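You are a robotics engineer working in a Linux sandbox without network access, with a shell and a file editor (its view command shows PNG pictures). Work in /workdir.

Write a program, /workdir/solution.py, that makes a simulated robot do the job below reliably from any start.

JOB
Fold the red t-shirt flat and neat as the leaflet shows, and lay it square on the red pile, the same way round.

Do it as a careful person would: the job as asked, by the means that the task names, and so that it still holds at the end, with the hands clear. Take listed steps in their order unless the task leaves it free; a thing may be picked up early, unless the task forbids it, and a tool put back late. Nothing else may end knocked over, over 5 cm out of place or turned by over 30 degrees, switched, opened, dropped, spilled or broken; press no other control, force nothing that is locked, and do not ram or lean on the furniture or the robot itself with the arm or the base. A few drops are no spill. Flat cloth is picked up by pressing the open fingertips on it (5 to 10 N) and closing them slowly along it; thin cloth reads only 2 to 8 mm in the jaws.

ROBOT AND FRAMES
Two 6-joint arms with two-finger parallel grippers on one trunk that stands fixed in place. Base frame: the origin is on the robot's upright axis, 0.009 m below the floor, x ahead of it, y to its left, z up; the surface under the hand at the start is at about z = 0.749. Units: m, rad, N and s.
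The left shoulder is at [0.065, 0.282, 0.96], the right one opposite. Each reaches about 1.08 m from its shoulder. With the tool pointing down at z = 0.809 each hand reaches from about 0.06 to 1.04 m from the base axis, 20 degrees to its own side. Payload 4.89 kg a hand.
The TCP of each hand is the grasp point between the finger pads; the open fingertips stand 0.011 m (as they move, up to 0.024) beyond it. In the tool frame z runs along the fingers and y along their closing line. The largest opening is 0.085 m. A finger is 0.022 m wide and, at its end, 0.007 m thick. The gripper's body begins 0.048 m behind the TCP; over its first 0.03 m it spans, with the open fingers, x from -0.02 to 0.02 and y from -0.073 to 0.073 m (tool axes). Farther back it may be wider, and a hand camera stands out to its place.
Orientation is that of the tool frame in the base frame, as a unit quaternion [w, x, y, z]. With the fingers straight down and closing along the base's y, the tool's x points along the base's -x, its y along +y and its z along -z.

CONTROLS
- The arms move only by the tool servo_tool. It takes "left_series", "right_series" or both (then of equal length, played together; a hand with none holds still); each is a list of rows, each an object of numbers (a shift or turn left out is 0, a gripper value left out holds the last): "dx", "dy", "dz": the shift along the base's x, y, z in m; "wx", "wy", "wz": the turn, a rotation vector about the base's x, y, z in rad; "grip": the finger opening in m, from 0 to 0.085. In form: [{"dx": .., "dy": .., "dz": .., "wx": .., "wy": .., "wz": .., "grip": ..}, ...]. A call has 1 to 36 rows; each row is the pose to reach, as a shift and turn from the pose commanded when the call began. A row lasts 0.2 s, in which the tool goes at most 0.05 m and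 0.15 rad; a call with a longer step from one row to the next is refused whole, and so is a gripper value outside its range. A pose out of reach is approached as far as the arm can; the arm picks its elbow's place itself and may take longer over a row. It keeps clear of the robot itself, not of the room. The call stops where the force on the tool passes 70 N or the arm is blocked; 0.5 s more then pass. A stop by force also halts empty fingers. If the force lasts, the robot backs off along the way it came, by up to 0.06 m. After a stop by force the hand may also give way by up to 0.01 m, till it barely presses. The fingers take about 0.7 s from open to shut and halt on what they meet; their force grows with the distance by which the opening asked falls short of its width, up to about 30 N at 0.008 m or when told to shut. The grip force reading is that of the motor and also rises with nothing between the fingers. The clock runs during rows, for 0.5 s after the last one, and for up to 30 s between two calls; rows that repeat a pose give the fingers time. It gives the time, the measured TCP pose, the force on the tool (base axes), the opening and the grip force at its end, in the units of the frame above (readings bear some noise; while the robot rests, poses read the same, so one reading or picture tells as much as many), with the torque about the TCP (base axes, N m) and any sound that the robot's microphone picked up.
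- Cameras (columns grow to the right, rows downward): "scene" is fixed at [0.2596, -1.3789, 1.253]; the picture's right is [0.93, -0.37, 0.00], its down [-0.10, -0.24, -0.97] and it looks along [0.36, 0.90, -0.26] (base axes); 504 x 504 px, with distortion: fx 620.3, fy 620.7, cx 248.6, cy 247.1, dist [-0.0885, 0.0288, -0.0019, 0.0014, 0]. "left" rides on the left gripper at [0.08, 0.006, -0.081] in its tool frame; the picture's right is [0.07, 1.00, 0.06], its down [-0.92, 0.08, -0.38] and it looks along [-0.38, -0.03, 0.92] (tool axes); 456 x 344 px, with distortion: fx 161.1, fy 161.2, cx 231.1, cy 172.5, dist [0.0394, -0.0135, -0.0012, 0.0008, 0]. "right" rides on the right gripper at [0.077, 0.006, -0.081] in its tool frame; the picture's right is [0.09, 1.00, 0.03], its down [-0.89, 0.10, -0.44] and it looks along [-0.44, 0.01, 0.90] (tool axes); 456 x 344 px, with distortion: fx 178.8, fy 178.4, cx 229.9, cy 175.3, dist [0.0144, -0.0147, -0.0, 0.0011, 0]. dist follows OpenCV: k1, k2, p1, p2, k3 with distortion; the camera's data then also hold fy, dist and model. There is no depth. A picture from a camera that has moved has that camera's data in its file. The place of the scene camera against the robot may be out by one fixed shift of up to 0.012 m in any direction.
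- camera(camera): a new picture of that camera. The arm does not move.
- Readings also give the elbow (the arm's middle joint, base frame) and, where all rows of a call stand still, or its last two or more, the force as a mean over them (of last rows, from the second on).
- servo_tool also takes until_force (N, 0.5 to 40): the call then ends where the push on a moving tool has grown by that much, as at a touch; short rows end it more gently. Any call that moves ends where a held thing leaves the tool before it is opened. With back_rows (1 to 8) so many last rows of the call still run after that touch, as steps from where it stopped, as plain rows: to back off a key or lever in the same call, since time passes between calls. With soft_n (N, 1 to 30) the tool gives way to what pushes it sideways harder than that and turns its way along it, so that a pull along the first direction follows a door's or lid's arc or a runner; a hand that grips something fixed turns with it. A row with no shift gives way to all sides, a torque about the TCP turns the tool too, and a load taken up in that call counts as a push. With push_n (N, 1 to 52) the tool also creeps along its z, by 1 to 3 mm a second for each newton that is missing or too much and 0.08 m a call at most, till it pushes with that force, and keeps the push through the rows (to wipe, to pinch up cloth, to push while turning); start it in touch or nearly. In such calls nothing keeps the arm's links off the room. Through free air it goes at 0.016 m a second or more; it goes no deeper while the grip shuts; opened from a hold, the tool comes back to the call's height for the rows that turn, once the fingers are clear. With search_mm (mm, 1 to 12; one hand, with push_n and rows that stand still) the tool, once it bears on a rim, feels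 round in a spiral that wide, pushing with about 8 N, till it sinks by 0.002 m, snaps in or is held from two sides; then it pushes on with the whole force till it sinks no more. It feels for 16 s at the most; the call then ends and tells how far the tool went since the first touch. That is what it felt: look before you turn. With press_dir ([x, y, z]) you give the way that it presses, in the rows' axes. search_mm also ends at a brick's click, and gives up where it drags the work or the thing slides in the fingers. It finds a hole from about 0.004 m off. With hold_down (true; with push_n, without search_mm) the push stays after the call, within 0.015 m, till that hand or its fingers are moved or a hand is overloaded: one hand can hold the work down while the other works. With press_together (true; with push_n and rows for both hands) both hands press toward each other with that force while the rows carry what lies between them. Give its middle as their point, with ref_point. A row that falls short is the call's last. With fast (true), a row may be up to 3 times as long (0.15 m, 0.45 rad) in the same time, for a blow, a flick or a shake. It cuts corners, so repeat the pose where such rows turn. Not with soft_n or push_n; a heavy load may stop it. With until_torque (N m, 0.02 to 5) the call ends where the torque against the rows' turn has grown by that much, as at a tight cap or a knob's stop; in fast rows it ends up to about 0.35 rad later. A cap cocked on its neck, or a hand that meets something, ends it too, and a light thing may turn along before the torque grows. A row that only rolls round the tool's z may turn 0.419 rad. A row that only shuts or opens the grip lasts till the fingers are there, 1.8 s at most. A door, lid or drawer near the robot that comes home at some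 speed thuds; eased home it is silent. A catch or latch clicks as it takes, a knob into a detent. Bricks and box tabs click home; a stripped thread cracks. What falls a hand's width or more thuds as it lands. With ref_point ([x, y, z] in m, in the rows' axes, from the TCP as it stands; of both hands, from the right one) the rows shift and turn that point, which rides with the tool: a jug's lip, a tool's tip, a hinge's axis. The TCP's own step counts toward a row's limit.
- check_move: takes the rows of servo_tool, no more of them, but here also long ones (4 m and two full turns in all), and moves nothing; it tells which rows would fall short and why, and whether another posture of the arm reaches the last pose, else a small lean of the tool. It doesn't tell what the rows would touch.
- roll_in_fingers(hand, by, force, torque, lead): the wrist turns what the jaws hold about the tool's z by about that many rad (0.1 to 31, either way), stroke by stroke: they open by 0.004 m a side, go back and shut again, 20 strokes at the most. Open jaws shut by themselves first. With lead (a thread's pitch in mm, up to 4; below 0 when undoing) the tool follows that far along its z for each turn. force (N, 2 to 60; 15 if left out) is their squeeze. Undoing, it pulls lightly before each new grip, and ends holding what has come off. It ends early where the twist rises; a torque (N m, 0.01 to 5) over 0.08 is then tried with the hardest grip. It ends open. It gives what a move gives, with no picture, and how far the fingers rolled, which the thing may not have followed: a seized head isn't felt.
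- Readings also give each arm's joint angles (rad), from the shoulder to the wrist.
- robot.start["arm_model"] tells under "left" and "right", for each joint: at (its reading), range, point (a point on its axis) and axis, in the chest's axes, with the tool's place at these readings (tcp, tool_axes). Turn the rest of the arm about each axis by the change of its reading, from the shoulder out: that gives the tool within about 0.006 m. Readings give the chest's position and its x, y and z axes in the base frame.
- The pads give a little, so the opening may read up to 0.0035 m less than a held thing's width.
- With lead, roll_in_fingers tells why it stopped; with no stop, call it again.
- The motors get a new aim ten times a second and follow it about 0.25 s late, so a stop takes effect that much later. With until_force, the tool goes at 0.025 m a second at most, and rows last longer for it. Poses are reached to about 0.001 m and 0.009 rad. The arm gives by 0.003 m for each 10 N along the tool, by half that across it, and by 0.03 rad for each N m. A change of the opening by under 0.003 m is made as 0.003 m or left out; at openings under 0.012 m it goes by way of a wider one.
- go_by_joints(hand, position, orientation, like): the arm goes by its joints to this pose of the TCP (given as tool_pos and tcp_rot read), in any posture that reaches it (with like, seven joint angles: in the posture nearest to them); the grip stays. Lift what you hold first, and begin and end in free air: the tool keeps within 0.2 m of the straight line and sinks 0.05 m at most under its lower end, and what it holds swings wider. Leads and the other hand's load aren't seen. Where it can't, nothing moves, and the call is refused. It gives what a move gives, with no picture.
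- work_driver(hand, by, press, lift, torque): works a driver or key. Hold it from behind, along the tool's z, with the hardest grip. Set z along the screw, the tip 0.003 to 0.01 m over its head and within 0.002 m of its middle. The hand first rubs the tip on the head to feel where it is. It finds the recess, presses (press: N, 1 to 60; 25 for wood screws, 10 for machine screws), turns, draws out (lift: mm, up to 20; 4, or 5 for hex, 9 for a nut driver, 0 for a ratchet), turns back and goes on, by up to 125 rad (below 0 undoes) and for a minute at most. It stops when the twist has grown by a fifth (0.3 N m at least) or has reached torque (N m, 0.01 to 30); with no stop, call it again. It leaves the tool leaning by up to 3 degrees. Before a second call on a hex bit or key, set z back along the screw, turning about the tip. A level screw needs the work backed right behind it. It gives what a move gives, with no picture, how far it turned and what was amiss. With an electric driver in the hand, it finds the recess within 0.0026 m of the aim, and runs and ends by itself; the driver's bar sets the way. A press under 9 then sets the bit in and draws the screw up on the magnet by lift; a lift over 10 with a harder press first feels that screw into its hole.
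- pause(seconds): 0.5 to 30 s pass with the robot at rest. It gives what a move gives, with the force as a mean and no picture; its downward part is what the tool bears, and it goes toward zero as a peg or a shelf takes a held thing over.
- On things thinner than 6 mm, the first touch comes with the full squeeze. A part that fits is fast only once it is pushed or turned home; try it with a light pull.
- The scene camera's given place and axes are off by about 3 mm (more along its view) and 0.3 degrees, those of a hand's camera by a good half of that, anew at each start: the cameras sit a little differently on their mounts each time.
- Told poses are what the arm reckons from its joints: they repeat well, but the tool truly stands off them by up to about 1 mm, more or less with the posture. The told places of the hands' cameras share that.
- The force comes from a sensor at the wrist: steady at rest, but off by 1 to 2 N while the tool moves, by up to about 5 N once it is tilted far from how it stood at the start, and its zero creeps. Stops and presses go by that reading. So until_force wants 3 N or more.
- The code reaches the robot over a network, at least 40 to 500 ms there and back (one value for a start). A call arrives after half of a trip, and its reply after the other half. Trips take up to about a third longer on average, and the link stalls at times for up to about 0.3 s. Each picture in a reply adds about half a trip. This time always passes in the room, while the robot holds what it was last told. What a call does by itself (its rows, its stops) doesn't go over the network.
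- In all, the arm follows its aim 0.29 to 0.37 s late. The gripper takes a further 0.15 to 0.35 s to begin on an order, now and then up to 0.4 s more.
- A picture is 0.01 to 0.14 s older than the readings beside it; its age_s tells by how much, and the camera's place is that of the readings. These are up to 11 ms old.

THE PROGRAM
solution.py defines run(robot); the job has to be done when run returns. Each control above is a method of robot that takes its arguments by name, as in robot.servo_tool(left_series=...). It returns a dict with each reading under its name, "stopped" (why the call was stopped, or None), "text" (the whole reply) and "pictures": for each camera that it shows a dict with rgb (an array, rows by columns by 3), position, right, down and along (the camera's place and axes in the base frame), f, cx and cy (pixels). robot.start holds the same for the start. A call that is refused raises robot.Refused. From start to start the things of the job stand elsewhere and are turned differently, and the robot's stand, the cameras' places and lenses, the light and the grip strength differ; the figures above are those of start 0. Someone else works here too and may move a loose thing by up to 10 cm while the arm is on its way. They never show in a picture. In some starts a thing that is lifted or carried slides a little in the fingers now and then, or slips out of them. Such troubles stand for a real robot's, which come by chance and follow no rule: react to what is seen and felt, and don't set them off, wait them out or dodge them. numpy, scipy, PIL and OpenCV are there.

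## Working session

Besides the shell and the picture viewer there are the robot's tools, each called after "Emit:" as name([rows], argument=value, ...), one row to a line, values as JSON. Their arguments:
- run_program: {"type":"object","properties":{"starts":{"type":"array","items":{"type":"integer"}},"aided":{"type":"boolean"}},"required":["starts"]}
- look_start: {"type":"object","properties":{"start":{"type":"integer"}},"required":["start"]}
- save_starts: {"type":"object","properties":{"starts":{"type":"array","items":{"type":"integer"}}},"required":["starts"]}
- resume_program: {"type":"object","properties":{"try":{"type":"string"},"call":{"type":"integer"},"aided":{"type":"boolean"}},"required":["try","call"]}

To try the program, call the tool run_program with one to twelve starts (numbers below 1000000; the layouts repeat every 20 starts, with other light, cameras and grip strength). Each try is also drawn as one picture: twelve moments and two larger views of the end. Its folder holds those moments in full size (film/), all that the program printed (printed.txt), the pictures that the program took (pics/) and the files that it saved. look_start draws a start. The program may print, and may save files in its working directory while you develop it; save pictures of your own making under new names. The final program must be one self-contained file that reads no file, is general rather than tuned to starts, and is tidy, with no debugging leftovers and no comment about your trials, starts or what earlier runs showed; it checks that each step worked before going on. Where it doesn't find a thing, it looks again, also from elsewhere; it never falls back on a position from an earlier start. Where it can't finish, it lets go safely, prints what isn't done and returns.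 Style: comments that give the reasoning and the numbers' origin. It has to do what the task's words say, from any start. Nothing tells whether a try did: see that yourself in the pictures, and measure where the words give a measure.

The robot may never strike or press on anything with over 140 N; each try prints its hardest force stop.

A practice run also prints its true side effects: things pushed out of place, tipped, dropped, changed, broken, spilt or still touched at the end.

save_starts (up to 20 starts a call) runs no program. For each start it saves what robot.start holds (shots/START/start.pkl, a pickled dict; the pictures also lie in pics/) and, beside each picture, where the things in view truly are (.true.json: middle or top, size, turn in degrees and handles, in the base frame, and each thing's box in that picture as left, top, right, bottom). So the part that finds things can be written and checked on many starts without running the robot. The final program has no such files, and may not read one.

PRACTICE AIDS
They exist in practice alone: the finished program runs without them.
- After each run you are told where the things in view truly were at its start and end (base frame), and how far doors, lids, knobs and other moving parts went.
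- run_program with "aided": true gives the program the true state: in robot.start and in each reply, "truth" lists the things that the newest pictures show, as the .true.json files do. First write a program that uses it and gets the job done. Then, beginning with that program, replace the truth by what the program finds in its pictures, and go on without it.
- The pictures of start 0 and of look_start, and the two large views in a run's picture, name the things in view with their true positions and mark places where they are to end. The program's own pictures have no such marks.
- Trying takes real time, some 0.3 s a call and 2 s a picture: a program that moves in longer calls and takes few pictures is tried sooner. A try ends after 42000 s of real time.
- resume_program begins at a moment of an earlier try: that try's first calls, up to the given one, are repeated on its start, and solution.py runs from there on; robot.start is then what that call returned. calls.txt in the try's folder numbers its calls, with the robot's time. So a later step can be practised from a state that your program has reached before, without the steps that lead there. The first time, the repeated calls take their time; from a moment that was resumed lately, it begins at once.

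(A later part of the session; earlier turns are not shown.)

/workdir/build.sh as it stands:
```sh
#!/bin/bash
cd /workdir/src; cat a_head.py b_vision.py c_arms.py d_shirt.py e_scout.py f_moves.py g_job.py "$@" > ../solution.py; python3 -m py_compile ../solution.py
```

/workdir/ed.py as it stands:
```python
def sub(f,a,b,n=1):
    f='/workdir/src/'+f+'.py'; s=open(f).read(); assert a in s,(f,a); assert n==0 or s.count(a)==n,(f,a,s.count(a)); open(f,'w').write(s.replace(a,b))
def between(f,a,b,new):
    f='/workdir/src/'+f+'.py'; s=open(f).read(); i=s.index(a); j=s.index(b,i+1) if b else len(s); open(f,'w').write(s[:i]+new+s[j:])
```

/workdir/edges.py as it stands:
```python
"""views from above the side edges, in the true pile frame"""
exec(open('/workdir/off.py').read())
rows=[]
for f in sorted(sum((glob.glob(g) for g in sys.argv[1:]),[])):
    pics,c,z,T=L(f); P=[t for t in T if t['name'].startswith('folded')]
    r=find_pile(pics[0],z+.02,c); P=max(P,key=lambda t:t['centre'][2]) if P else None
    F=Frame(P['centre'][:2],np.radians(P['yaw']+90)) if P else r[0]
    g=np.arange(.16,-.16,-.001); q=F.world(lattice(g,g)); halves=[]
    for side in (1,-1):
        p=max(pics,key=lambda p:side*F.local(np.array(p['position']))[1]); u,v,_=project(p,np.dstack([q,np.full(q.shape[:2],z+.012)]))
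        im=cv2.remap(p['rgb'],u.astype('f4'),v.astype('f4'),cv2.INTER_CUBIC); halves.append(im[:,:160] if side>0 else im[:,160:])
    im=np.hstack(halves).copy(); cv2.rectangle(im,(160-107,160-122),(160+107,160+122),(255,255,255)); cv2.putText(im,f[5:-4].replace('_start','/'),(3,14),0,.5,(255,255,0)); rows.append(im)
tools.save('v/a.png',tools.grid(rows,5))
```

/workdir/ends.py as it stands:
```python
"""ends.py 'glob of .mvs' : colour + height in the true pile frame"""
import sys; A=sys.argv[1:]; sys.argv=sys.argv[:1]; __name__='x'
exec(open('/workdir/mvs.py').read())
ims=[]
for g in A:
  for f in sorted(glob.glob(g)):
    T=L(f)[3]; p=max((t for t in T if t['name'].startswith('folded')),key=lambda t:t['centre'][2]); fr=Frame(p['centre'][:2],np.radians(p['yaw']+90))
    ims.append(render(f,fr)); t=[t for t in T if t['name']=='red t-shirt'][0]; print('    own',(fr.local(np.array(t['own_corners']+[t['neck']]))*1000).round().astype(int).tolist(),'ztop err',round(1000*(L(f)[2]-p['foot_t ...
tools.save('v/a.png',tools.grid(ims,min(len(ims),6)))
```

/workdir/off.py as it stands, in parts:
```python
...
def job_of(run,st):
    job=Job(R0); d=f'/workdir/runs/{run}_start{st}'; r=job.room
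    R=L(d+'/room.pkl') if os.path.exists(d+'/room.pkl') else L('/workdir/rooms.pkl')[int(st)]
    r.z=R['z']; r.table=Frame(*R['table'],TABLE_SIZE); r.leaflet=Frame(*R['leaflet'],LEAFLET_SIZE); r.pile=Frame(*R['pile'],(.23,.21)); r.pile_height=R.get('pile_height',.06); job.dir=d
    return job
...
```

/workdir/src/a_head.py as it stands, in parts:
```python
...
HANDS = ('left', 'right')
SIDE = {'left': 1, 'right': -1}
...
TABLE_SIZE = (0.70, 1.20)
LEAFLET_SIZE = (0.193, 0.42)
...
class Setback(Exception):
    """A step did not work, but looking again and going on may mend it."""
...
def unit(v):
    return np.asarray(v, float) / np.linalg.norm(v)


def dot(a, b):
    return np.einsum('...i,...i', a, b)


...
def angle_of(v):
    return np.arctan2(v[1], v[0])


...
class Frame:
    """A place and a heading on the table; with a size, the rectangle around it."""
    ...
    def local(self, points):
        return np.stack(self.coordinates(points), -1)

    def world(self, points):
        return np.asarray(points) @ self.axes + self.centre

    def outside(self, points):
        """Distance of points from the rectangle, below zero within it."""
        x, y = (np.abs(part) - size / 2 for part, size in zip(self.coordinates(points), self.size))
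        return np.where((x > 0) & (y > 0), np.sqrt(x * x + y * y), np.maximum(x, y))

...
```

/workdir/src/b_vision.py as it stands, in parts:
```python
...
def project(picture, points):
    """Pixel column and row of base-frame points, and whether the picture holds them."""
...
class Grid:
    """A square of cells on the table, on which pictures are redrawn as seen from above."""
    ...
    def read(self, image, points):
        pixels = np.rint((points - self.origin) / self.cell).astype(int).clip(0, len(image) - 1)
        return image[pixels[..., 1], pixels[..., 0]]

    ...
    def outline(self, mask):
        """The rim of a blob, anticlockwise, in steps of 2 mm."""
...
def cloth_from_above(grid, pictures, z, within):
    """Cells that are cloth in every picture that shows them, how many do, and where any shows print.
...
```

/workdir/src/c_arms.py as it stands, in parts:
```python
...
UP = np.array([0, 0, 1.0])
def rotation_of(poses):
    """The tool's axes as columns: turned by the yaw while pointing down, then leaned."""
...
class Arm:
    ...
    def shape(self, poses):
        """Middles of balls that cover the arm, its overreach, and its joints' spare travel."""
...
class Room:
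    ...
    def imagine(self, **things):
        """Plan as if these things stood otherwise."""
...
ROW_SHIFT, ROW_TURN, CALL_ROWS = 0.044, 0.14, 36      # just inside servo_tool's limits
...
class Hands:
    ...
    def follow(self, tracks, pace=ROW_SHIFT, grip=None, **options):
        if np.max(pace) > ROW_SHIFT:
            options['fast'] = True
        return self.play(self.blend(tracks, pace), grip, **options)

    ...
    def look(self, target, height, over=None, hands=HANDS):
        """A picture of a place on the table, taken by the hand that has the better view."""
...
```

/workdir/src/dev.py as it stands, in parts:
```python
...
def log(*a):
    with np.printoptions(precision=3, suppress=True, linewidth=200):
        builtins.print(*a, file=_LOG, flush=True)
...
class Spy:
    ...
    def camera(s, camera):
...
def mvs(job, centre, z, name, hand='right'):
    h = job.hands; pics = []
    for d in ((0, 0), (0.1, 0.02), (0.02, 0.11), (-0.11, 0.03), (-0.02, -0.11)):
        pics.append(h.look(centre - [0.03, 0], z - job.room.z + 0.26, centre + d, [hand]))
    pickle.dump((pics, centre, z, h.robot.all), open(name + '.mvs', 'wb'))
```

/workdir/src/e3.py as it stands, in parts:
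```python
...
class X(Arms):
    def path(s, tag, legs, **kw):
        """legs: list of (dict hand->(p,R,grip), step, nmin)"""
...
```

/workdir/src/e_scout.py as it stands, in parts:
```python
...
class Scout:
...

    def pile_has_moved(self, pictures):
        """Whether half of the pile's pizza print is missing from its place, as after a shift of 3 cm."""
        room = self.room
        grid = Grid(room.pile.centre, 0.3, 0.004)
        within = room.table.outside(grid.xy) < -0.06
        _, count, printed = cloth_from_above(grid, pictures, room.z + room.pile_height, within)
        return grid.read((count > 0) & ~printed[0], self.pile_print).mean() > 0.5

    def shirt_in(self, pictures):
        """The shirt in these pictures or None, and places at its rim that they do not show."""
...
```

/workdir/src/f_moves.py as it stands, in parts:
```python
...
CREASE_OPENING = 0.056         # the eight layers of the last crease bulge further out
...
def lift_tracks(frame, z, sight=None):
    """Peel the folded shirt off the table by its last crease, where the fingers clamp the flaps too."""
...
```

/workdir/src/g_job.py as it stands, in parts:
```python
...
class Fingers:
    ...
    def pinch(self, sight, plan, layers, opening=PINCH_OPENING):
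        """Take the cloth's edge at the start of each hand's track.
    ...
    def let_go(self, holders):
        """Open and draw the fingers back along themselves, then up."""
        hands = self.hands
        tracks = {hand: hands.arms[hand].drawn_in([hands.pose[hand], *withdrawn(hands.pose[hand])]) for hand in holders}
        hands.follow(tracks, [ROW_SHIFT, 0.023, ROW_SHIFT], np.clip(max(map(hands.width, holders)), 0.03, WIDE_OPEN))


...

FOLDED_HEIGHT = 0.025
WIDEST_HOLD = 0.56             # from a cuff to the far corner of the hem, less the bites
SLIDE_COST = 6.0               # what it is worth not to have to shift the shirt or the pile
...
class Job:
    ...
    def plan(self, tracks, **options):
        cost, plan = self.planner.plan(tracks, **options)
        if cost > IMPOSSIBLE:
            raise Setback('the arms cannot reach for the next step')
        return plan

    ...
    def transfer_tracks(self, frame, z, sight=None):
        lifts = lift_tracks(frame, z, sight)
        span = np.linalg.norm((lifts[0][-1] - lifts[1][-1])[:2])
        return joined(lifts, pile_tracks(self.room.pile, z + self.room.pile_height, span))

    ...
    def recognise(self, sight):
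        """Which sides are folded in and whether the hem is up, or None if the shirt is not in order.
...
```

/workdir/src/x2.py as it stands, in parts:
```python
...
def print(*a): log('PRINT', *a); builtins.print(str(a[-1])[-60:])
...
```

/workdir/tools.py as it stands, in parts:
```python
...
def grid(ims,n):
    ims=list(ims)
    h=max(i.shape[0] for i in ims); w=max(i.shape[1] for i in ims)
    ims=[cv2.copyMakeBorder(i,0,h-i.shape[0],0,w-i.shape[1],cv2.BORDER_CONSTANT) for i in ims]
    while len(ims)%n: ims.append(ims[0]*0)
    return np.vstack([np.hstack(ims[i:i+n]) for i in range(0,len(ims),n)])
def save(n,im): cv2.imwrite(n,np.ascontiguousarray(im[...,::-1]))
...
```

```bash
cd /workdir && cat > /tmp/t.py <<'E'
exec(open('/workdir/off.py').read())
import re
for d in sorted(glob.glob('runs/02[78]*')):
    run,st=d[5:].split('_start'); job=job_of(run,st); fr=None
    for l in open(d+'/log.txt'):
        m=re.match(r'fit (.*True\)) ([\d.]+) \[ ?(\S+) +(\S+) *\] (\S+)',l)
        if m: fr=Frame((float(m[3]),float(m[4])),np.radians(float(m[5])))
        m=re.match(r'pile \d+ \[ ?(\S+) +(\S+) *\] (\S+)',l)
        if m: P=Frame((float(m[1]),float(m[2])),np.radians(float(m[3])),(.228,.208))
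        if 'On the pile' in l and fr:
            job.room.pile=P; c,plan=job.planner.plan(job.transfer_tracks(fr,job.room.z))
            if c>100: print(d,'no');continue
            u=plan['left'][:,:3]-plan['right'][:,:3]; u/=np.linalg.norm(u,axis=1)[:,None]
            print(run,st,round(c,1))
            for h in HANDS:
                R=rotation_of(plan[h]); print('   ',h[0],'toe-in',np.degrees(np.arcsin(-SIDE[h]*dot(R[:,:,2],u))).round().astype(int),'x-tilt',np.degrees(np.arcsin(-SIDE[h]*R[:,2,0]*np.sign(dot(R[:,:,0],u)))).round().astype(int),'fwd',np.degrees(np.arcsin(dot(R[:,:,2],np.cross(u,UP)))).round().astype(int)[[2,6,7,8,10]])
E
python3 /tmp/t.py
```

```text
027 300 3.6
    l toe-in [16 12 12 12 12  6 15 21 19  9 12] x-tilt [16 12 12 12 12  6 15 21 19  9 12] fwd [ 2 27 45 20 18]
    r toe-in [ 8 12  7 11 12 12 12  0  0 12  9] x-tilt [ 8 12  7 11 12 12 12  0  0 12  9] fwd [-16   0   0   5  10]
027 304 1.6
    l toe-in [ 0  0 11 10  8  5 17 17 17 17 17] x-tilt [ 0  0 11 10  8  5 17 17 17 17 17] fwd [ 5  0  2  4 -1]
    r toe-in [ 8 12  0  0  0  0  0  0  0  6 -1] x-tilt [ 8 12  0  0  0  0  0  0  0  6 -1] fwd [0 0 0 5 6]
027 305 4.6
    l toe-in [ 0  0  0  0  0 12  9 15  1  1  0] x-tilt [ 0  0  0  0  0 12  9 15  1  1  0] fwd [ 0 30 64 30 17]
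    r toe-in [0 0 0 0 0 0 0 0 0 0 1] x-tilt [0 0 0 0 0 0 0 0 0 0 1] fwd [0 0 0 5 6]
027 309 4.0
    l toe-in [ 8 12 12 12 12 15 31 34 19  9 12] x-tilt [ 8 12 12 12 12 15 31 34 19  9 12] fwd [-3 23 49 26 18]
    r toe-in [ 8 12 12 12  0  0  0  0  0  4  7] x-tilt [ 8 12 12 12  0  0  0  0  0  4  7] fwd [ 3  0  0  5 -6]
027 314 1.2
    l toe-in [ 0  0  0  0  0  0  5 19  5  0  0] x-tilt [ 0  0  0  0  0  0  5 19  5  0  0] fwd [ 0 11 24 16 18]
    r toe-in [ 0  0  0  0  0  0  0  0  0  5 11] x-tilt [ 0  0  0  0  0  0  0  0  0  5 11] fwd [ 0  0  0  5 -5]
028 207 14.0
    l toe-in [-16 -19 -42 -17  -1  -5   5  15  18   9  12] x-tilt [-16 -19 -42 -17  -1  -5   5  15  18   9  12] fwd [32 24 48 22 19]
    r toe-in [40 32  8 13 17 25 12  0  0 12 12] x-tilt [40 32  8 13 17 25 12  0  0 12 12] fwd [-23  -1   0   5  16]
028 223 2.8
    l toe-in [ 8 12 12 12 10 17 27 33 18 12 12] x-tilt [ 8 12 12 12 10 17 27 33 18 12 12] fwd [-1 14 22 22 19]
    r toe-in [ 8 12 12 12 10  6  0  0  0 12 12] x-tilt [ 8 12 12 12 10  6  0  0  0 12 12] fwd [ 1  0  0  5 16]
028 28 3.5
    l toe-in [16 13 12 11 12 24 28 35 20 12 10] x-tilt [16 13 12 11 12 24 28 35 20 12 10] fwd [-13  13  20  20  10]
    r toe-in [ 0  9  3 11 12  0  0  0  0 12 12] x-tilt [ 0  9  3 11 12  0  0  0  0 12 12] fwd [12  0  0  5 17]
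028 38 5.2
    l toe-in [ 0 10  4  8  5 17 36 32 18 11 11] x-tilt [ 0 10  4  8  5 17 36 32 18 11 11] fwd [11 15 51 27 22]
    r toe-in [16 12 13 12 16 11  0  0  0 11 11] x-tilt [16 12 13 12 16 11  0  0  0 11 11] fwd [-12   0   0   5  13]
028 7 3.1
    l toe-in [16 12 12 12 11 10 14 21  8  8  0] x-tilt [16 12 12 12 11 10 14 21  8  8  0] fwd [ 1 28 53 19 17]
    r toe-in [0 0 0 0 0 0 0 0 0 0 2] x-tilt [0 0 0 0 0 0 0 0 0 0 2] fwd [0 0 0 5 6]
```

```bash
cd /workdir && sed -n 127,134p runs/028_start28/calls.txt | cut -c1-120; grep -E '^sight|^fit .*True|^pile' runs/028_start28/log.txt | tail -4 | cut -c1-100
cat > src/x6.py <<'E'

import glob
_q = open('/workdir/queue.txt').read().split('\n')
V = eval('dict(' + _q[0] + ')')
if 'DRY' not in os.environ: open('/workdir/queue.txt', 'w').write('\n'.join(_q[1:]))
exec(open('/workdir/cfg.py').read())
def load_job(robot):
    job = Job(Spy(robot)); R = pickle.load(open(f'/workdir/{SRC}/room.pkl', 'rb')); r = job.room
    r.z = R['z']; r.table = Frame(*R['table'], TABLE_SIZE); r.leaflet = Frame(*R['leaflet'], LEAFLET_SIZE); r.pile = Frame(PILE[:2], np.radians(PILE[2]), (.228, .208)); r.pile_height = R['pile_height']
    job.scout.shirt_at = np.array(FRAME[:2]); job.frame = Frame(FRAME[:2], np.radians(FRAME[2])); job.laid_by = 'hem'
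    sight = job.scout.shirt_in([pickle.load(open(glob.glob(f'/workdir/{SRC}/pk/{n:03d}_*.pkl')[0], 'rb')) for n in PICS])[0]
    return job, sight
def run(robot):
    S0 = pickle.load(open('/workdir/shots/2/start.pkl', 'rb'))
    robot.start.setdefault('arm_model', S0['arm_model']); robot.start.setdefault('chest position', S0['chest position'])
    if 'left_tool_pos' not in robot.start: robot.start.update({k: v for k, v in robot.pause(seconds=0.5).items() if k != 'pictures'})
    robot.start['pictures'] = {h: robot.camera(camera=h)['pictures'][h] for h in HANDS}
    job, sight = load_job(robot); log('VARIANT', V)
    try: experiment(job, sight)
    except (Setback, GiveUp) as e:
        log('SETBACK', e); print('SETBACK', e)
        for c in ('scene', *HANDS): job.hands.robot.camera(camera=c)
E
cat > cfg.py <<'E'
SRC='runs/028_start28'; PICS=(117,119,121); FRAME=(0.71,0.063,276); PILE=(0.736,-0.37,17.9)
def probe(job,tag):
    h=job.hands; r=h.robot.camera(camera='scene'); T=h.robot.truth; a,b=h.pose['left'],h.pose['right']
    F=Frame((a+b)[:2]/2,angle_of((a-b)[:2])-np.pi/2); P=np.array(T['own_corners']+[T['neck']])
    builtins.print(tag,str(np.rint(np.c_[F.local(P),P[:,2]-a[2]]*1000).astype(int).tolist()).replace(' ',''))
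    p=r['pictures']['scene']; u,v,_=project(p,(a+b)[:3]/2-[0,0,.1]); cv2.imwrite(f'probe_{h.robot.n:03d}_{tag}.png',cv2.resize(cv2.getRectSubPix(p['rgb'],(170,190),(float(u),float(v))),None,fx=2,fy=2,interpolation=cv2.INTER_CUBIC)[...,::-1])
def experiment(job, sight):
    hands=job.hands; room=job.room; job.recognise(sight)
    tr=np.array(lift_tracks(job.frame,room.z,sight)); plan=job.plan(tr); log(plan)
    job.scout.still_there=lambda *a:True
    job.fingers.pinch(sight, plan, 4, CREASE_OPENING); probe(job,'pinched')
    inw={h:unit((plan[o][0]-plan[h][0])[:2]) for h,o in (HANDS,HANDS[::-1])}
    for h,t in plan.items(): t[1:,4:]=(t[0,4:]@inw[h])*inw[h]
    hands.follow({h:t[1:2] for h,t in plan.items()}); probe(job,'half')
    hands.follow({h:t[2:3] for h,t in plan.items()}); probe(job,'hang')
    hands.robot.pause(seconds=2); probe(job,'wait')
    def at(toe=0,inward=0,yaw=0):
        hands.follow({h:[t[2]+np.r_[inward*inw[h],0,SIDE[h]*np.radians(yaw),np.radians(toe)*inw[h]]] for h,t in plan.items()}); probe(job,f'toe{toe}_in{inward}_yaw{yaw}')
    at(20); at(40); at(20,.015); at(20,-.006); at(20,0,25); at(20,0,-25); at(0)
E
echo "" > queue.txt; ./build.sh dev.py x6.py
```

```text
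127 296.6 s servo_tool
128 297.6 s servo_tool
129 300.4 s servo_tool
130 300.5 s camera
131 305.3 s servo_tool
132 305.3 s camera
133 305.4 s camera
134 307.1 s servo_tool
pile 123 [ 0.833 -0.448] 18.4 [0.23  0.208] 0.0597 [([0.833, -0.448, 0.799], 18.0), ([0.839, -0.45, 
pile 130 [ 0.736 -0.37 ] 17.9 [0.23  0.209] 0.0597 [([0.735, -0.37, 0.799], 18.0), ([0.742, -0.372, 
pile 148 [ 0.761 -0.456] 14.0 [0.242 0.228] 0.0847 [([0.76, -0.461, 0.799], 14.0), ([0.767, -0.461, 
pile 153 [ 0.829 -0.432] 17.1 [0.241 0.229] 0.0847 [([0.829, -0.437, 0.799], 17.0), ([0.835, -0.438,
```

```bash
cd /workdir && grep -E '^sight|^fit .*True' runs/028_start28/log.txt | tail -2 | cut -c1-100; cat dry.py; sed -i '/^    S0 = pickle/,/^    robot.start\[.pictures/d' src/x6.py; tail -8 src/x6.py; grep -n "def __init__(self, robot, room)" -A16 runs/024_start122/solution.py
```

```text
sight 121 [ 0.721 -0.059] 0.0464
fit ((1, -1), True) 0.025 [0.71  0.059] 274.5
"""run the resume experiment's planning offline"""
import os,sys,pickle
os.makedirs('/workdir/mk/dry_start0',exist_ok=True); os.chdir('/workdir/mk/dry_start0')
exec(compile(open('/workdir/solution.py').read(),'/workdir/solution.py','exec'))
np.set_printoptions(precision=3,suppress=True,linewidth=200); log=builtins.print
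class R: start=pickle.load(open('/workdir/shots/2/start.pkl','rb')); Refused=KeyError
job,sight=load_job(R)
exec(sys.argv[1])
    sight = job.scout.shirt_in([pickle.load(open(glob.glob(f'/workdir/{SRC}/pk/{n:03d}_*.pkl')[0], 'rb')) for n in PICS])[0]
    return job, sight
def run(robot):
    job, sight = load_job(robot); log('VARIANT', V)
    try: experiment(job, sight)
    except (Setback, GiveUp) as e:
        log('SETBACK', e); print('SETBACK', e)
        for c in ('scene', *HANDS): job.hands.robot.camera(camera=c)
589:    def __init__(self, robot, room):
590-        self.robot, self.room = robot, room
591-        self.arms = {hand: Arm(hand, robot.start) for hand in HANDS}
592-        self.pose = {}
593-        self.note(robot.start)
594-
595-    def note(self, reply):
596-        self.reply = reply
597-        for hand in HANDS:
598-            rotation = Rotation.from_quat(np.roll(reply[hand + '_tcp_rot'], -1)).as_matrix()
599-            # Of the yaws a whole turn apart, only one lies within the last joint's range.
600-            pose = pose_from(np.array(reply[hand + '_tool_pos']), rotation)
601-            poses = pose + np.outer((0, 1, -1), (0, 0, 0, 2 * np.pi, 0, 0))
602-            self.pose[hand] = poses[self.arms[hand].shape(poses)[2].argmax()]
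603-
604-    def width(self, hand):
605-        return self.reply[hand + '_width']
```

```bash
cd /workdir && sed -i "s/^    job, sight = load_job(robot); log/    robot.start['pictures'] = {h: robot.camera(camera=h)['pictures'][h] for h in HANDS}\n&/" src/x6.py && ./build.sh dev.py x6.py && DRY=1 python3 dry.py "print(job.recognise(sight), job.plan(np.array(lift_tracks(job.frame,job.room.z,sight))))"
```

```text
fit ((1, -1), True) 0.025 [0.711 0.059] 273.9
((1, -1), True) {'left': array([[ 0.786,  0.059,  0.751,  0.068, -0.132, -0.119],
       [ 0.791, -0.008,  0.876,  0.068, -0.169, -0.123],
       [ 0.799, -0.128,  1.046,  0.068,  0.135, -0.415]]), 'right': array([[ 0.637,  0.045,  0.751,  0.068,  0.147, -0.1  ],
       [ 0.641, -0.023,  0.876,  0.068,  0.25 ,  0.171],
       [ 0.65 , -0.142,  1.046,  0.068,  0.353,  0.256]])}
```

Emit:
resume_program(try="028_start28", call=130, aided=true)

```text
start 28: the program ran to its end; ended at 315 s after 13 calls; force stops 0; side effects: cs pile was pushed out of place; cs shirt is still touched; picture: runs/029_start28/film.png
truly, at the start (base frame, m): red t-shirt middle [0.824, 0.074, 0.777], its own corners (two of the hem, then the upper outer ends) [[0.744, 0.063, 0.749], [0.825, 0.043, 0.751], [0.846, -0.01, 0.748], [0.739, 0.135, 0.748]], the middle of its top edge [0.925, 0.089, 0.757], 18% lying open; folded red t-shirt middle [0.833, -0.448, 0.799], turned -72.0 degrees; folded red t-shirt middle [0.839, -0.45, 0.778], turned -71.0 degrees; folded red t-shirt middle [0.843, -0.44, 0.757], turned -74.0 degrees
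truly, at the end (base frame, m): red t-shirt middle [0.711, -0.074, 0.842], its own corners (two of the hem, then the upper outer ends) [[0.678, -0.13, 0.749], [0.724, -0.124, 0.749], [0.759, -0.061, 0.869], [0.734, -0.073, 0.816]], the middle of its top edge [0.704, -0.119, 0.749], 11% lying open; folded red t-shirt middle [0.735, -0.37, 0.799], turned -72.0 degrees; folded red t-shirt middle [0.742, -0.372, 0.778], turned -71.0 degrees; folded red t-shirt middle [0.746, -0.362, 0.757], turned -74.0 degrees; shirt leaflet middle [1.114, -0.298, 0.88], turned -91.0 degrees
pinched [[200,-34,-4],[198,13,-3],[43,45,10],[94,19,15],[192,-9,-5]]
half [[142,-31,-123],[139,13,-122],[20,45,-48],[51,21,-89],[133,-6,-124]]
SETBACK a hand fell short by 0.158 m
```

```bash
cd /workdir && python3 - <<'E'
s=open('cfg.py').read()
i=s.index('def experiment')
s=s[:i]+'''def experiment(job, sight):
    hands=job.hands; room=job.room; job.recognise(sight)
    with room.imagine(pile=Frame((.55,-.03),0,(.2,.2))): tr=job.transfer_tracks(job.frame,room.z,sight)[:,:7]
    plan=job.plan(tr); log(plan)
    inward=lambda k:{h:unit((plan[o][k]-plan[h][k])[:2]) for h,o in (HANDS,HANDS[::-1])}
    inw=inward(6)
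    for h,t in plan.items(): t[6,4:]=(t[0,4:]@inward(0)[h])*inw[h]
    if 'DRY' in os.environ: return
    job.scout.still_there=lambda *a:True
    job.fingers.pinch(sight, plan, 4, CREASE_OPENING)
    hands.follow({h:t[1:3] for h,t in plan.items()}); probe(job,'hang')
    hands.robot.pause(seconds=2); probe(job,'wait')
    hands.follow({h:t[3:] for h,t in plan.items()}); probe(job,'carried')
    def at(toe=0,inward=0,yaw=0):
        hands.follow({h:[t[6]+np.r_[inward*inw[h],0,SIDE[h]*np.radians(yaw),np.radians(toe)*inw[h]]] for h,t in plan.items()}); probe(job,f'toe{toe}_in{inward}_yaw{yaw}')
    at(20); at(40); at(20,.015); at(20,-.006); at(20,0,25); at(20,0,-25); at(0)
'''
open('cfg.py','w').write(s)
E
DRY=1 python3 dry.py "experiment(job,sight)"
```

```text
fit ((1, -1), True) 0.025 [0.711 0.059] 273.9
{'right': array([[ 0.786,  0.059,  0.751,  0.068,  0.007, -0.11 ],
       [ 0.791, -0.008,  0.876,  0.068, -0.169,  0.123],
       [ 0.799, -0.128,  1.046,  0.068, -0.065,  0.199],
       [ 0.756, -0.133,  1.049, -0.342, -0.169,  0.123],
       [ 0.7  , -0.133,  1.052, -0.751, -0.169,  0.123],
       [ 0.635, -0.125,  1.054, -1.161, -0.169,  0.123],
       [ 0.565, -0.105,  1.057, -1.571, -0.065,  0.199]]), 'left': array([[ 0.637,  0.045,  0.751,  0.068,  0.286, -0.091],
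       [ 0.641, -0.023,  0.876,  0.068,  0.241, -0.183],
       [ 0.65 , -0.142,  1.046,  0.068,  0.219, -0.209],
       [ 0.613, -0.085,  1.049, -0.342,  0.169, -0.123],
       [ 0.589, -0.032,  1.052, -0.751,  0.169, -0.123],
       [ 0.574,  0.012,  1.054, -1.161,  0.169, -0.123],
       [ 0.565,  0.045,  1.057, -1.571,  0.065, -0.199]])}
```

Emit:
resume_program(try="028_start28", call=130, aided=true)

```text
start 28: the program ran to its end; ended at 331 s after 26 calls; force stops 0; side effects: cs pile was pushed out of place; cs shirt is still touched; picture: runs/030_start28/film.png
truly, at the start (base frame, m): red t-shirt middle [0.824, 0.074, 0.777], its own corners (two of the hem, then the upper outer ends) [[0.744, 0.063, 0.749], [0.825, 0.043, 0.751], [0.846, -0.01, 0.748], [0.739, 0.135, 0.748]], the middle of its top edge [0.925, 0.089, 0.757], 18% lying open; folded red t-shirt middle [0.833, -0.448, 0.799], turned -72.0 degrees; folded red t-shirt middle [0.839, -0.45, 0.778], turned -71.0 degrees; folded red t-shirt middle [0.843, -0.44, 0.757], turned -74.0 degrees
truly, at the end (base frame, m): red t-shirt middle [0.563, -0.025, 0.956], its own corners (two of the hem, then the upper outer ends) [[0.553, 0.063, 0.826], [0.553, -0.089, 0.836], [0.56, -0.079, 0.97], [0.557, -0.021, 0.896]], the middle of its top edge [0.587, -0.023, 0.837], 10% lying open; folded red t-shirt middle [0.735, -0.37, 0.799], turned -72.0 degrees; folded red t-shirt middle [0.742, -0.372, 0.778], turned -71.0 degrees
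hang [[-23,55,-218],[-22,-32,-213],[-6,-46,-66],[-8,-23,-125],[3,4,-220]]
wait [[-16,58,-217],[-17,-31,-213],[-4,-47,-67],[-5,-23,-126],[15,6,-219]]
carried [[-6,62,-225],[-16,-43,-217],[-5,-48,-76],[-7,-19,-140],[14,5,-222]]
toe20_in0_yaw0 [[3,49,-222],[-18,-38,-211],[0,-44,-70],[-6,-24,-133],[4,-6,-218]]
toe40_in0_yaw0 [[3,41,-223],[-12,-40,-207],[4,-44,-70],[1,-30,-131],[21,-14,-216]]
toe20_in0.015_yaw0 [[2,58,-227],[-6,-42,-215],[3,-37,-79],[-7,-21,-146],[29,-2,-223]]
toe20_in-0.006_yaw0 [[-1,66,-228],[-14,-48,-214],[-4,-49,-80],[-17,-12,-145],[8,-4,-220]]
toe20_in0_yaw25 [[-13,67,-227],[-9,-53,-215],[4,-47,-81],[-8,-14,-147],[17,-3,-222]]
toe20_in0_yaw-25 [[4,63,-232],[-15,-51,-219],[-7,-47,-84],[-22,-9,-151],[18,-3,-223]]
toe0_in0_yaw0 [[-11,91,-231],[-13,-59,-222],[-5,-49,-88],[-9,8,-161],[20,6,-221]]
```

```bash
cd /workdir && cat > probes.py <<'E'
import sys,glob,cv2,tools,os
ims=[]
for f in sorted(sum((glob.glob(f'runs/{g}*/probe*.png') for g in sys.argv[2:]),[])):
    im=cv2.imread(f)[...,::-1].copy(); cv2.putText(im,f[5:8]+os.path.basename(f)[9:-4],(3,14),0,.5,(255,255,0)); ims.append(im)
tools.save('v/a.png',tools.grid(ims,int(sys.argv[1])))
E
python3 probes.py 5 030
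```

```text
(no output)
```

View /workdir/v/a.png

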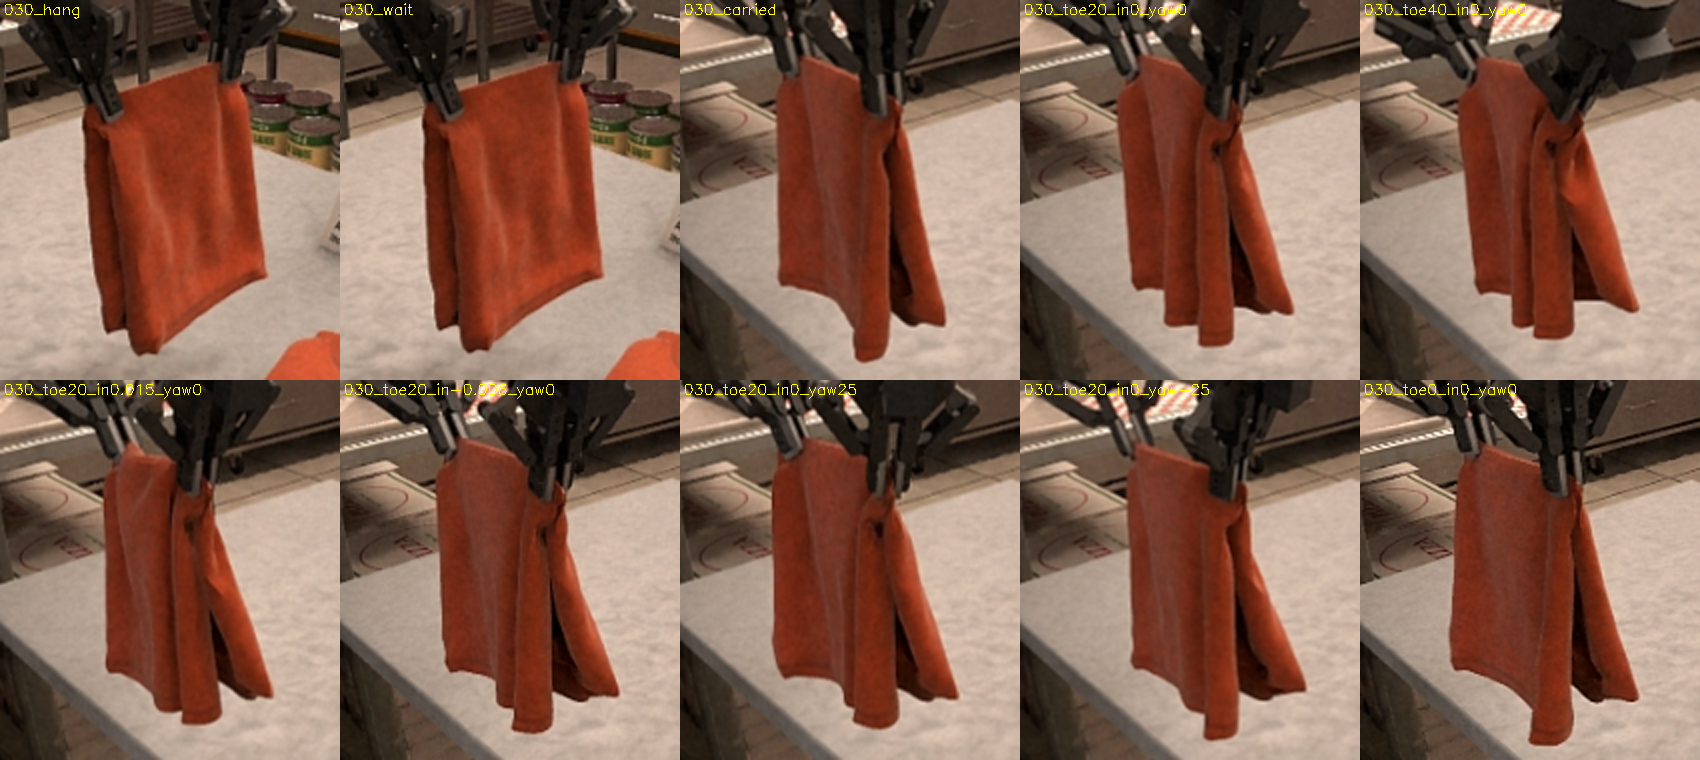

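```bash
cd /workdir && python3 - <<'E'
from ed import *
sub('e_scout','    def pile_has_moved(','''    def silhouette(self):
        """The rim of the pile and of what lies on it, in the pile's frame. Each half is seen from
        straight above its side, so that a flap that hangs down there shows as well."""
        room, pile = self.room, self.room.pile
        grid = Grid(pile.centre, 0.28, 0.002)
        halves = []
        for side in (1, -1):
            picture = self.hands.look(pile.world((0.02, side * pile.size[1] / 2)), 0.42)
            seen, _, _ = cloth_from_above(grid, [picture], room.z + room.pile_height - FOLDED_HEIGHT / 2,
                                          room.table.outside(grid.xy) < -0.005)
            if not seen.any():
                raise Setback('the pile is no longer where it was seen')
            rim = pile.local(grid.outline(ndimage.binary_opening(seen, iterations=2)))
            halves.append(rim[side * rim[:, 1] > 0])
        return np.vstack(halves)

    def pile_has_moved(''')
sub('g_job','FOLDED_HEIGHT = 0.025\n','')
sub('d_shirt','TAPER = ','FOLDED_HEIGHT = 0.025\nTAPER = ')
s=open('cfg.py').read()
i=s.index('def experiment')
s=s[:i]+'''def report(job):
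    room=job.room; room.pile_height+=FOLDED_HEIGHT; q=job.scout.silhouette(); mm=lambda v:str(np.rint(np.array(v)*1000).astype(int).tolist()).replace(' ','')
    al=(-.09,-.045,0,.045,.07,.09); T=job.hands.robot.truth
    builtins.print('L',mm([q[np.abs(q[:,0]-a)<.004,1].max() for a in al]),'R',mm([-q[np.abs(q[:,0]-a)<.004,1].min() for a in al]),'len',mm([q[:,0].min(),q[:,0].max()]),'own',mm(room.pile.local(np.array(T['own_corners']+[T['neck']]))),'top',mm(T['top_z']-room.z-room.pile_height+FOLDED_HEIGHT))
    job.hands.robot.camera(camera='scene'); mvs(job,room.pile.centre,room.z+room.pile_height-FOLDED_HEIGHT,'end')
def experiment(job, sight):
    hands=job.hands; room=job.room; job.recognise(sight)
    tr=job.transfer_tracks(job.frame,room.z,sight); plan=job.plan(tr)
    inw=tr[::-1,:,:2]-tr[:,:,:2]; inw/=np.linalg.norm(inw,axis=-1,keepdims=True)
    toe=dot(np.array(list(plan.values()))[...,4:],inw)
    rel=np.radians(V['rel']); base=np.maximum(toe[:,0],(toe-rel)[:,6:8].max(1)-np.radians(V.get('slack',5)))
    tr[...,4:]+=(base[:,None]+rel)[...,None]*inw; tr[...,:2]+=np.array(V.get('inward',[0]*11))[:,None]*.001*inw
    plan=job.plan(tr); builtins.print(V,np.degrees(dot(np.array(list(plan.values()))[...,4:],inw)).round().astype(int).tolist())
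    if 'DRY' in os.environ: return
    job.scout.still_there=lambda *a:True
    job.fingers.pinch(sight, plan, 4, CREASE_OPENING)
    hands.follow({h:t[1:3] for h,t in plan.items()}); probe(job,'hang')
    hands.follow({h:t[3:] for h,t in plan.items()}, [ROW_SHIFT] * 4 + [0.035] * 3 + [0.02])
    job.fingers.let_go(plan); report(job)
'''
open('cfg.py','w').write(s)
open('queue.txt','w').write('rel=[0]*11\nrel=[0,15]+[15]*9\nrel=[0,10,20,20,20,20,30,30,30,15,10]\n')
E
./build.sh dev.py x6.py; DRY=1 python3 dry.py "
for r in ([0]*11,[0]+[15]*10,[0,10,20,20,20,20,30,30,30,15,10]): V['rel']=r; experiment(job,sight)"
```

```text
fit ((1, -1), True) 0.025 [0.711 0.059] 273.9
{'rel': [0, 0, 0, 0, 0, 0, 0, 0, 0, 0, 0]} [[0, 0, 0, 0, 0, 0, 0, 0, 0, 0, 0], [30, 31, 33, 31, 31, 31, 39, 44, 39, 31, 31]]
fit ((1, -1), True) 0.025 [0.711 0.059] 273.9
{'rel': [0, 15, 15, 15, 15, 15, 15, 15, 15, 15, 15]} [[0, 3, 3, 4, 15, 15, 15, 11, 15, 15, 15], [24, 31, 26, 31, 31, 31, 39, 44, 39, 31, 31]]
fit ((1, -1), True) 0.025 [0.711 0.059] 273.9
{'rel': [0, 10, 20, 20, 20, 20, 30, 30, 30, 15, 10]} [[0, 10, -2, 9, 10, 20, 30, 26, 30, 15, 10], [24, 26, 36, 36, 36, 36, 46, 49, 46, 31, 26]]
```

Emit:
resume_program(try="028_start28", call=130, aided=true)

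```text
start 28: the program ran to its end; ended at 343 s after 25 calls; force stops 0; side effects: cs pile was pushed out of place; picture: runs/031_start28/film.png
truly, at the start (base frame, m): red t-shirt middle [0.824, 0.074, 0.777], its own corners (two of the hem, then the upper outer ends) [[0.744, 0.063, 0.749], [0.825, 0.043, 0.751], [0.846, -0.01, 0.748], [0.739, 0.135, 0.748]], the middle of its top edge [0.925, 0.089, 0.757], 18% lying open; folded red t-shirt middle [0.833, -0.448, 0.799], turned -72.0 degrees; folded red t-shirt middle [0.839, -0.45, 0.778], turned -71.0 degrees; folded red t-shirt middle [0.843, -0.44, 0.757], turned -74.0 degrees
truly, at the end (base frame, m): red t-shirt middle [0.73, -0.373, 0.823], its own corners (two of the hem, then the upper outer ends) [[0.82, -0.292, 0.826], [0.857, -0.39, 0.818], [0.733, -0.425, 0.819], [0.77, -0.387, 0.822]], the middle of its top edge [0.848, -0.333, 0.815], 28% lying open; folded red t-shirt middle [0.735, -0.37, 0.799], turned -72.0 degrees; folded red t-shirt middle [0.742, -0.372, 0.778], turned -71.0 degrees; folded red t-shirt middle [0.746, -0.362, 0.757], turned -74.0 degrees; shirt leaflet middle [1.114, -0.298, 0.88], turned -91.0 degrees
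{'rel': [0, 0, 0, 0, 0, 0, 0, 0, 0, 0, 0]} [[0, 0, 0, 0, 0, 0, 0, 0, 0, 0, 0], [30, 31, 33, 31, 31, 31, 39, 44, 39, 31, 31]]
hang [[-23,43,-218],[-24,-36,-213],[-6,-47,-64],[-8,-26,-119],[3,0,-220]]
L [99,101,104,108,112,108] R [99,105,108,108,108,106] len [-120,128] own [[104,48],[109,-56],[-20,-51],[27,-27],[118,1]] top 39
```

Emit:
resume_program(try="028_start28", call=130, aided=true)

```text
start 28: the program ran to its end; ended at 345 s after 25 calls; force stops 0; side effects: cs pile was pushed out of place; picture: runs/032_start28/film.png
truly, at the start (base frame, m): red t-shirt middle [0.824, 0.074, 0.777], its own corners (two of the hem, then the upper outer ends) [[0.744, 0.063, 0.749], [0.825, 0.043, 0.751], [0.846, -0.01, 0.748], [0.739, 0.135, 0.748]], the middle of its top edge [0.925, 0.089, 0.757], 18% lying open; folded red t-shirt middle [0.833, -0.448, 0.799], turned -72.0 degrees; folded red t-shirt middle [0.839, -0.45, 0.778], turned -71.0 degrees; folded red t-shirt middle [0.843, -0.44, 0.757], turned -74.0 degrees
truly, at the end (base frame, m): red t-shirt middle [0.73, -0.374, 0.824], its own corners (two of the hem, then the upper outer ends) [[0.817, -0.298, 0.82], [0.857, -0.384, 0.817], [0.732, -0.427, 0.821], [0.771, -0.389, 0.823]], the middle of its top edge [0.849, -0.334, 0.813], 27% lying open; folded red t-shirt middle [0.735, -0.37, 0.799], turned -72.0 degrees; folded red t-shirt middle [0.742, -0.372, 0.778], turned -71.0 degrees; folded red t-shirt middle [0.746, -0.362, 0.757], turned -74.0 degrees; shirt leaflet middle [1.114, -0.298, 0.88], turned -91.0 degrees
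{'rel': [0, 15, 15, 15, 15, 15, 15, 15, 15, 15, 15]} [[0, 3, 3, 4, 15, 15, 15, 11, 15, 15, 15], [24, 31, 26, 31, 31, 31, 39, 44, 39, 31, 31]]
hang [[-5,44,-216],[-6,-36,-214],[-1,-49,-68],[4,-25,-122],[23,2,-220]]
L [98,100,102,107,109,106] R [99,105,108,108,109,108] len [-121,130] own [[99,44],[111,-51],[-21,-53],[27,-29],[119,0]] top 38
```

Emit:
resume_program(try="028_start28", call=130, aided=true)

```text
start 28: the program ran to its end; ended at 344 s after 25 calls; force stops 0; side effects: cs pile was pushed out of place; picture: runs/033_start28/film.png
truly, at the start (base frame, m): red t-shirt middle [0.824, 0.074, 0.777], its own corners (two of the hem, then the upper outer ends) [[0.744, 0.063, 0.749], [0.825, 0.043, 0.751], [0.846, -0.01, 0.748], [0.739, 0.135, 0.748]], the middle of its top edge [0.925, 0.089, 0.757], 18% lying open; folded red t-shirt middle [0.833, -0.448, 0.799], turned -72.0 degrees; folded red t-shirt middle [0.839, -0.45, 0.778], turned -71.0 degrees; folded red t-shirt middle [0.843, -0.44, 0.757], turned -74.0 degrees
truly, at the end (base frame, m): red t-shirt middle [0.731, -0.374, 0.824], its own corners (two of the hem, then the upper outer ends) [[0.819, -0.297, 0.829], [0.855, -0.387, 0.814], [0.735, -0.419, 0.819], [0.778, -0.387, 0.829]], the middle of its top edge [0.849, -0.333, 0.813], 27% lying open; folded red t-shirt middle [0.735, -0.37, 0.799], turned -72.0 degrees; folded red t-shirt middle [0.742, -0.372, 0.778], turned -71.0 degrees; folded red t-shirt middle [0.746, -0.362, 0.757], turned -74.0 degrees; shirt leaflet middle [1.114, -0.298, 0.88], turned -91.0 degrees
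{'rel': [0, 10, 20, 20, 20, 20, 30, 30, 30, 15, 10]} [[0, 10, -2, 9, 10, 20, 30, 26, 30, 15, 10], [24, 26, 36, 36, 36, 36, 46, 49, 46, 31, 26]]
hang [[10,43,-216],[4,-38,-216],[1,-50,-68],[11,-26,-123],[35,2,-217]]
L [99,101,103,105,108,106] R [100,105,109,108,108,107] len [-120,127] own [[101,44],[108,-53],[-16,-46],[35,-29],[119,0]] top 39
```

```bash
cd /workdir && python3 edges.py 'runs/028_start28/end.mvs' 'runs/03[1-3]*/end.mvs' && cp v/a.png v/b.png && python3 ends.py 'runs/028_start28/end.mvs' 'runs/03[1-3]*/end.mvs' | grep -v own && python3 -c "
import cv2,numpy as np
a,b=cv2.imread('v/a.png'),cv2.imread('v/b.png'); cv2.imwrite('v/a.png',np.vstack([b[:,:a.shape[1]],a[a.shape[0]//2:]]))"
```

```text
runs/028_start28/end.mvs height pct 5/50/90/99 [18. 28. 36. 40.] 40 [[-110, 96], [-114, -92], [103, -108], [114, 101]]
runs/031_start28/end.mvs height pct 5/50/90/99 [19. 28. 34. 39.] 39 [[-109, 96], [-113, -92], [104, -107], [98, 101]]
runs/032_start28/end.mvs height pct 5/50/90/99 [21. 30. 36. 39.] 38 [[-108, 95], [-112, -91], [105, -109], [90, 106]]
runs/033_start28/end.mvs height pct 5/50/90/99 [19. 30. 36. 39.] 39 [[-109, 94], [-112, -93], [105, -108], [98, 100]]
```

View /workdir/v/a.png

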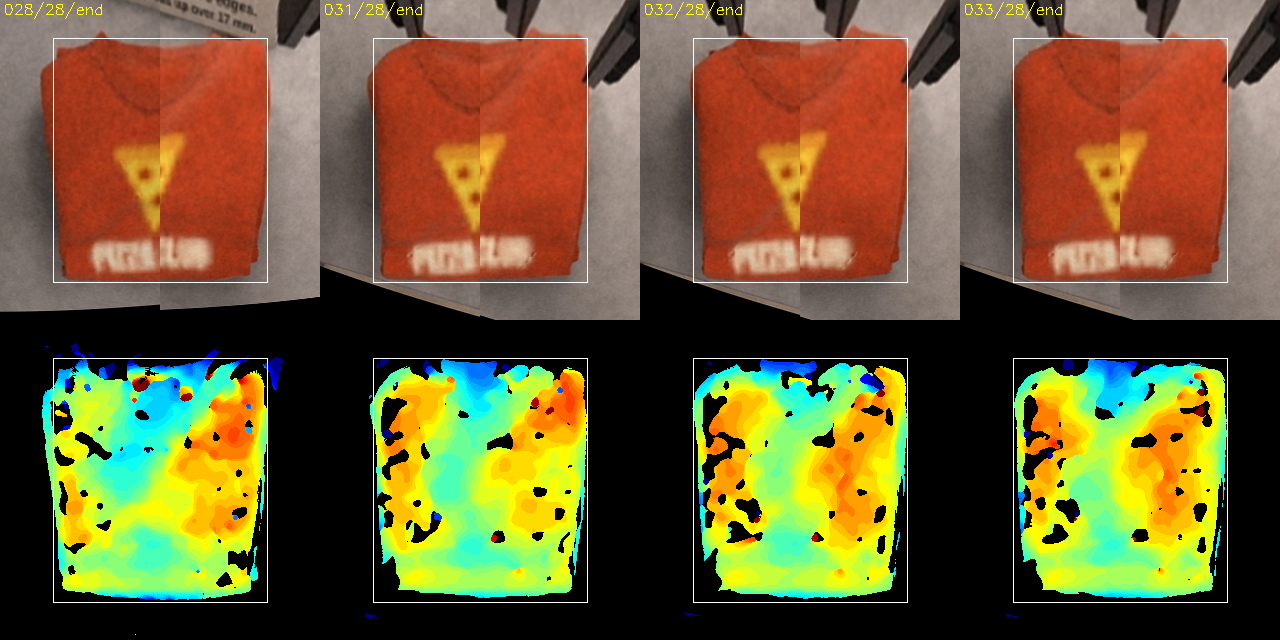

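```bash
cd /workdir && for s in 19 207; do grep -B1 -E '\] slide .*F' runs/028_start$s/log.txt | grep -v '+1.[23]\] slide\|^--' | sed -E 's/ w0[0-9.]+ g[0-9.]+//g; s/\[[0-9]+ t=[0-9.]+ /[/' | head -$((s==19?26:8)); done
```

```text
#65 [+1.4] press l:[0.765 -0.188 0.761] F[-0.9 0.9 3.6] r:[1.009 -0.232 0.763] F[1.0 0.6 2.6] 
#66 [+5.0] slide l:[0.945 0.103 0.761] F[-1.6 -0.7 6.6] r:[0.793 -0.097 0.76] F[1.0 -1.0 4.4] 
#78 [+1.4] press l:[0.855 -0.003 0.762] F[-0.9 1.0 2.5] r:[0.965 -0.126 0.763] F[0.3 0.5 5.7] 
#79 [+4.5] slide l:[0.906 0.004 0.762] F[-2.5 -0.3 5.3] r:[0.79 -0.118 0.76] F[2.4 -0.1 5.2] 
#93 [+1.8] press l:[0.924 0.075 0.761] F[-0.6 0.2 4.6] r:[0.807 -0.164 0.761] F[-0.3 0.0 4.8] 
#94 [+2.4] slide l:[1.017 0.089 0.763] F[-2.2 0.0 6.8] r:[0.882 -0.137 0.761] F[-1.3 -1.7 5.9] 
#107 [+1.4] press l:[0.847 0.051 0.76] F[-1.4 0.4 4.1] r:[0.887 -0.109 0.761] F[0.4 -0.1 5.5] 
#108 [+1.7] slide l:[0.865 0.038 0.76] F[-1.3 1.2 4.5] r:[0.884 -0.125 0.761] F[0.4 1.1 4.1] 
#121 [+1.4] press l:[0.883 0.006 0.761] F[-0.7 -0.2 4.6] r:[0.846 -0.155 0.76] F[0.8 -0.1 4.5] 
#122 [+1.8] slide l:[0.864 0.035 0.76] F[-0.6 -1.6 4.0] r:[0.844 -0.129 0.76] F[0.0 -1.9 4.7] 
#153 [+1.4] press l:[0.846 0.073 0.76] F[-1.7 0.2 3.9] r:[0.886 -0.126 0.761] F[0.3 -0.2 3.3] 
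#154 [+2.6] slide l:[0.836 0.002 0.76] F[-0.4 1.0 5.3] r:[0.978 -0.144 0.762] F[0.5 1.7 5.8] 
#167 [+1.4] press l:[0.85 -0.011 0.761] F[-0.9 0.5 2.3] r:[0.967 -0.13 0.762] F[0.7 1.9 6.2] 
#168 [+2.9] slide l:[0.896 0.063 0.76] F[-1.7 -1.2 4.4] r:[0.886 -0.106 0.76] F[2.3 -1.7 4.6] 
#199 [+1.4] press l:[1.032 0.068 0.766] F[-0.9 0.4 4.0] r:[0.879 0.013 0.763] F[1.8 0.7 4.8] 
#200 [+7.2] slide l:[0.796 -0.052 0.764] F[-0.5 1.8 5.5] r:[0.961 -0.039 0.763] F[0.7 -0.7 5.5] 
#214 [+1.8] press l:[0.818 -0.007 0.762] F[0.5 -0.5 5.7] r:[0.972 -0.054 0.764] F[1.3 0.3 5.1] 
#215 [+4.6] slide l:[0.96 0.058 0.763] F[-1.9 -0.3 5.1] r:[0.887 -0.089 0.76] F[2.0 -1.7 5.6] 
#228 [+1.4] press l:[0.925 0.075 0.764] F[-0.6 -0.9 4.3] r:[0.848 -0.085 0.76] F[-0.6 -0.6 4.8] 
#229 [+4.2] slide l:[0.822 -0.075 0.762] F[-0.9 1.1 4.7] r:[0.992 -0.12 0.763] F[0.8 0.0 6.1] 
#242 [+1.4] press l:[0.794 -0.088 0.764] F[-0.5 0.2 3.9] r:[0.992 -0.1 0.766] F[2.7 0.7 3.4] 
#243 [+4.1] slide l:[0.902 0.066 0.763] F[-2.1 -1.0 4.9] r:[0.903 -0.131 0.763] F[2.8 0.6 5.3] 
#293 [+1.4] press l:[0.882 0.13 0.76] F[0.1 0.7 3.8] r:[0.802 -0.071 0.761] F[-0.2 0.0 4.6] 
#294 [+1.6] slide l:[0.827 0.118 0.76] F[1.2 0.4 3.3] r:[0.772 -0.089 0.76] F[1.5 1.0 4.5] 
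#307 [+1.4] press l:[0.883 0.131 0.76] F[-1.3 -0.1 4.3] r:[0.919 -0.068 0.762] F[0.2 0.1 4.8] 
#308 [+1.6] slide l:[0.862 0.062 0.76] F[-1.1 1.4 4.8] r:[0.922 -0.132 0.761] F[0.8 1.7 5.0] 
#48 [+1.6] press l:[0.785 -0.124 0.763] F[0.0 -1.4 5.5] r:[0.984 -0.244 0.764] F[1.0 1.0 4.3] 
#49 [+3.2] slide l:[0.802 -0.1 0.762] F[0.8 -0.1 3.9] r:[0.786 -0.331 0.762] F[2.2 0.2 5.4] 
#50 [+1.1] slide l:[0.801 -0.099 0.839] F[0.3 -1.1 -1.1] r:[0.785 -0.331 0.84] F[0.6 0.7 0.0] 
#62 [+1.4] press l:[0.817 -0.099 0.763] F[0.6 -1.6 5.6] r:[0.82 -0.339 0.762] F[-0.1 0.1 3.1] 
#63 [+3.5] slide l:[0.705 -0.198 0.762] F[0.7 -0.1 4.8] r:[0.939 -0.252 0.762] F[-0.3 -0.8 5.6] 
#111 [+1.4] press l:[0.932 -0.024 0.766] F[0.0 -2.3 4.1] r:[0.858 -0.272 0.762] F[0.1 -0.2 4.3] 
#112 [+5.2] slide l:[0.688 -0.262 0.763] F[0.6 0.0 4.1] r:[0.92 -0.164 0.763] F[1.1 -2.4 6.4] 
#125 [+1.5] press l:[0.666 -0.193 0.765] F[0.1 -0.3 4.4] r:[0.906 -0.153 0.762] F[-0.3 -0.4 6.0] 
```

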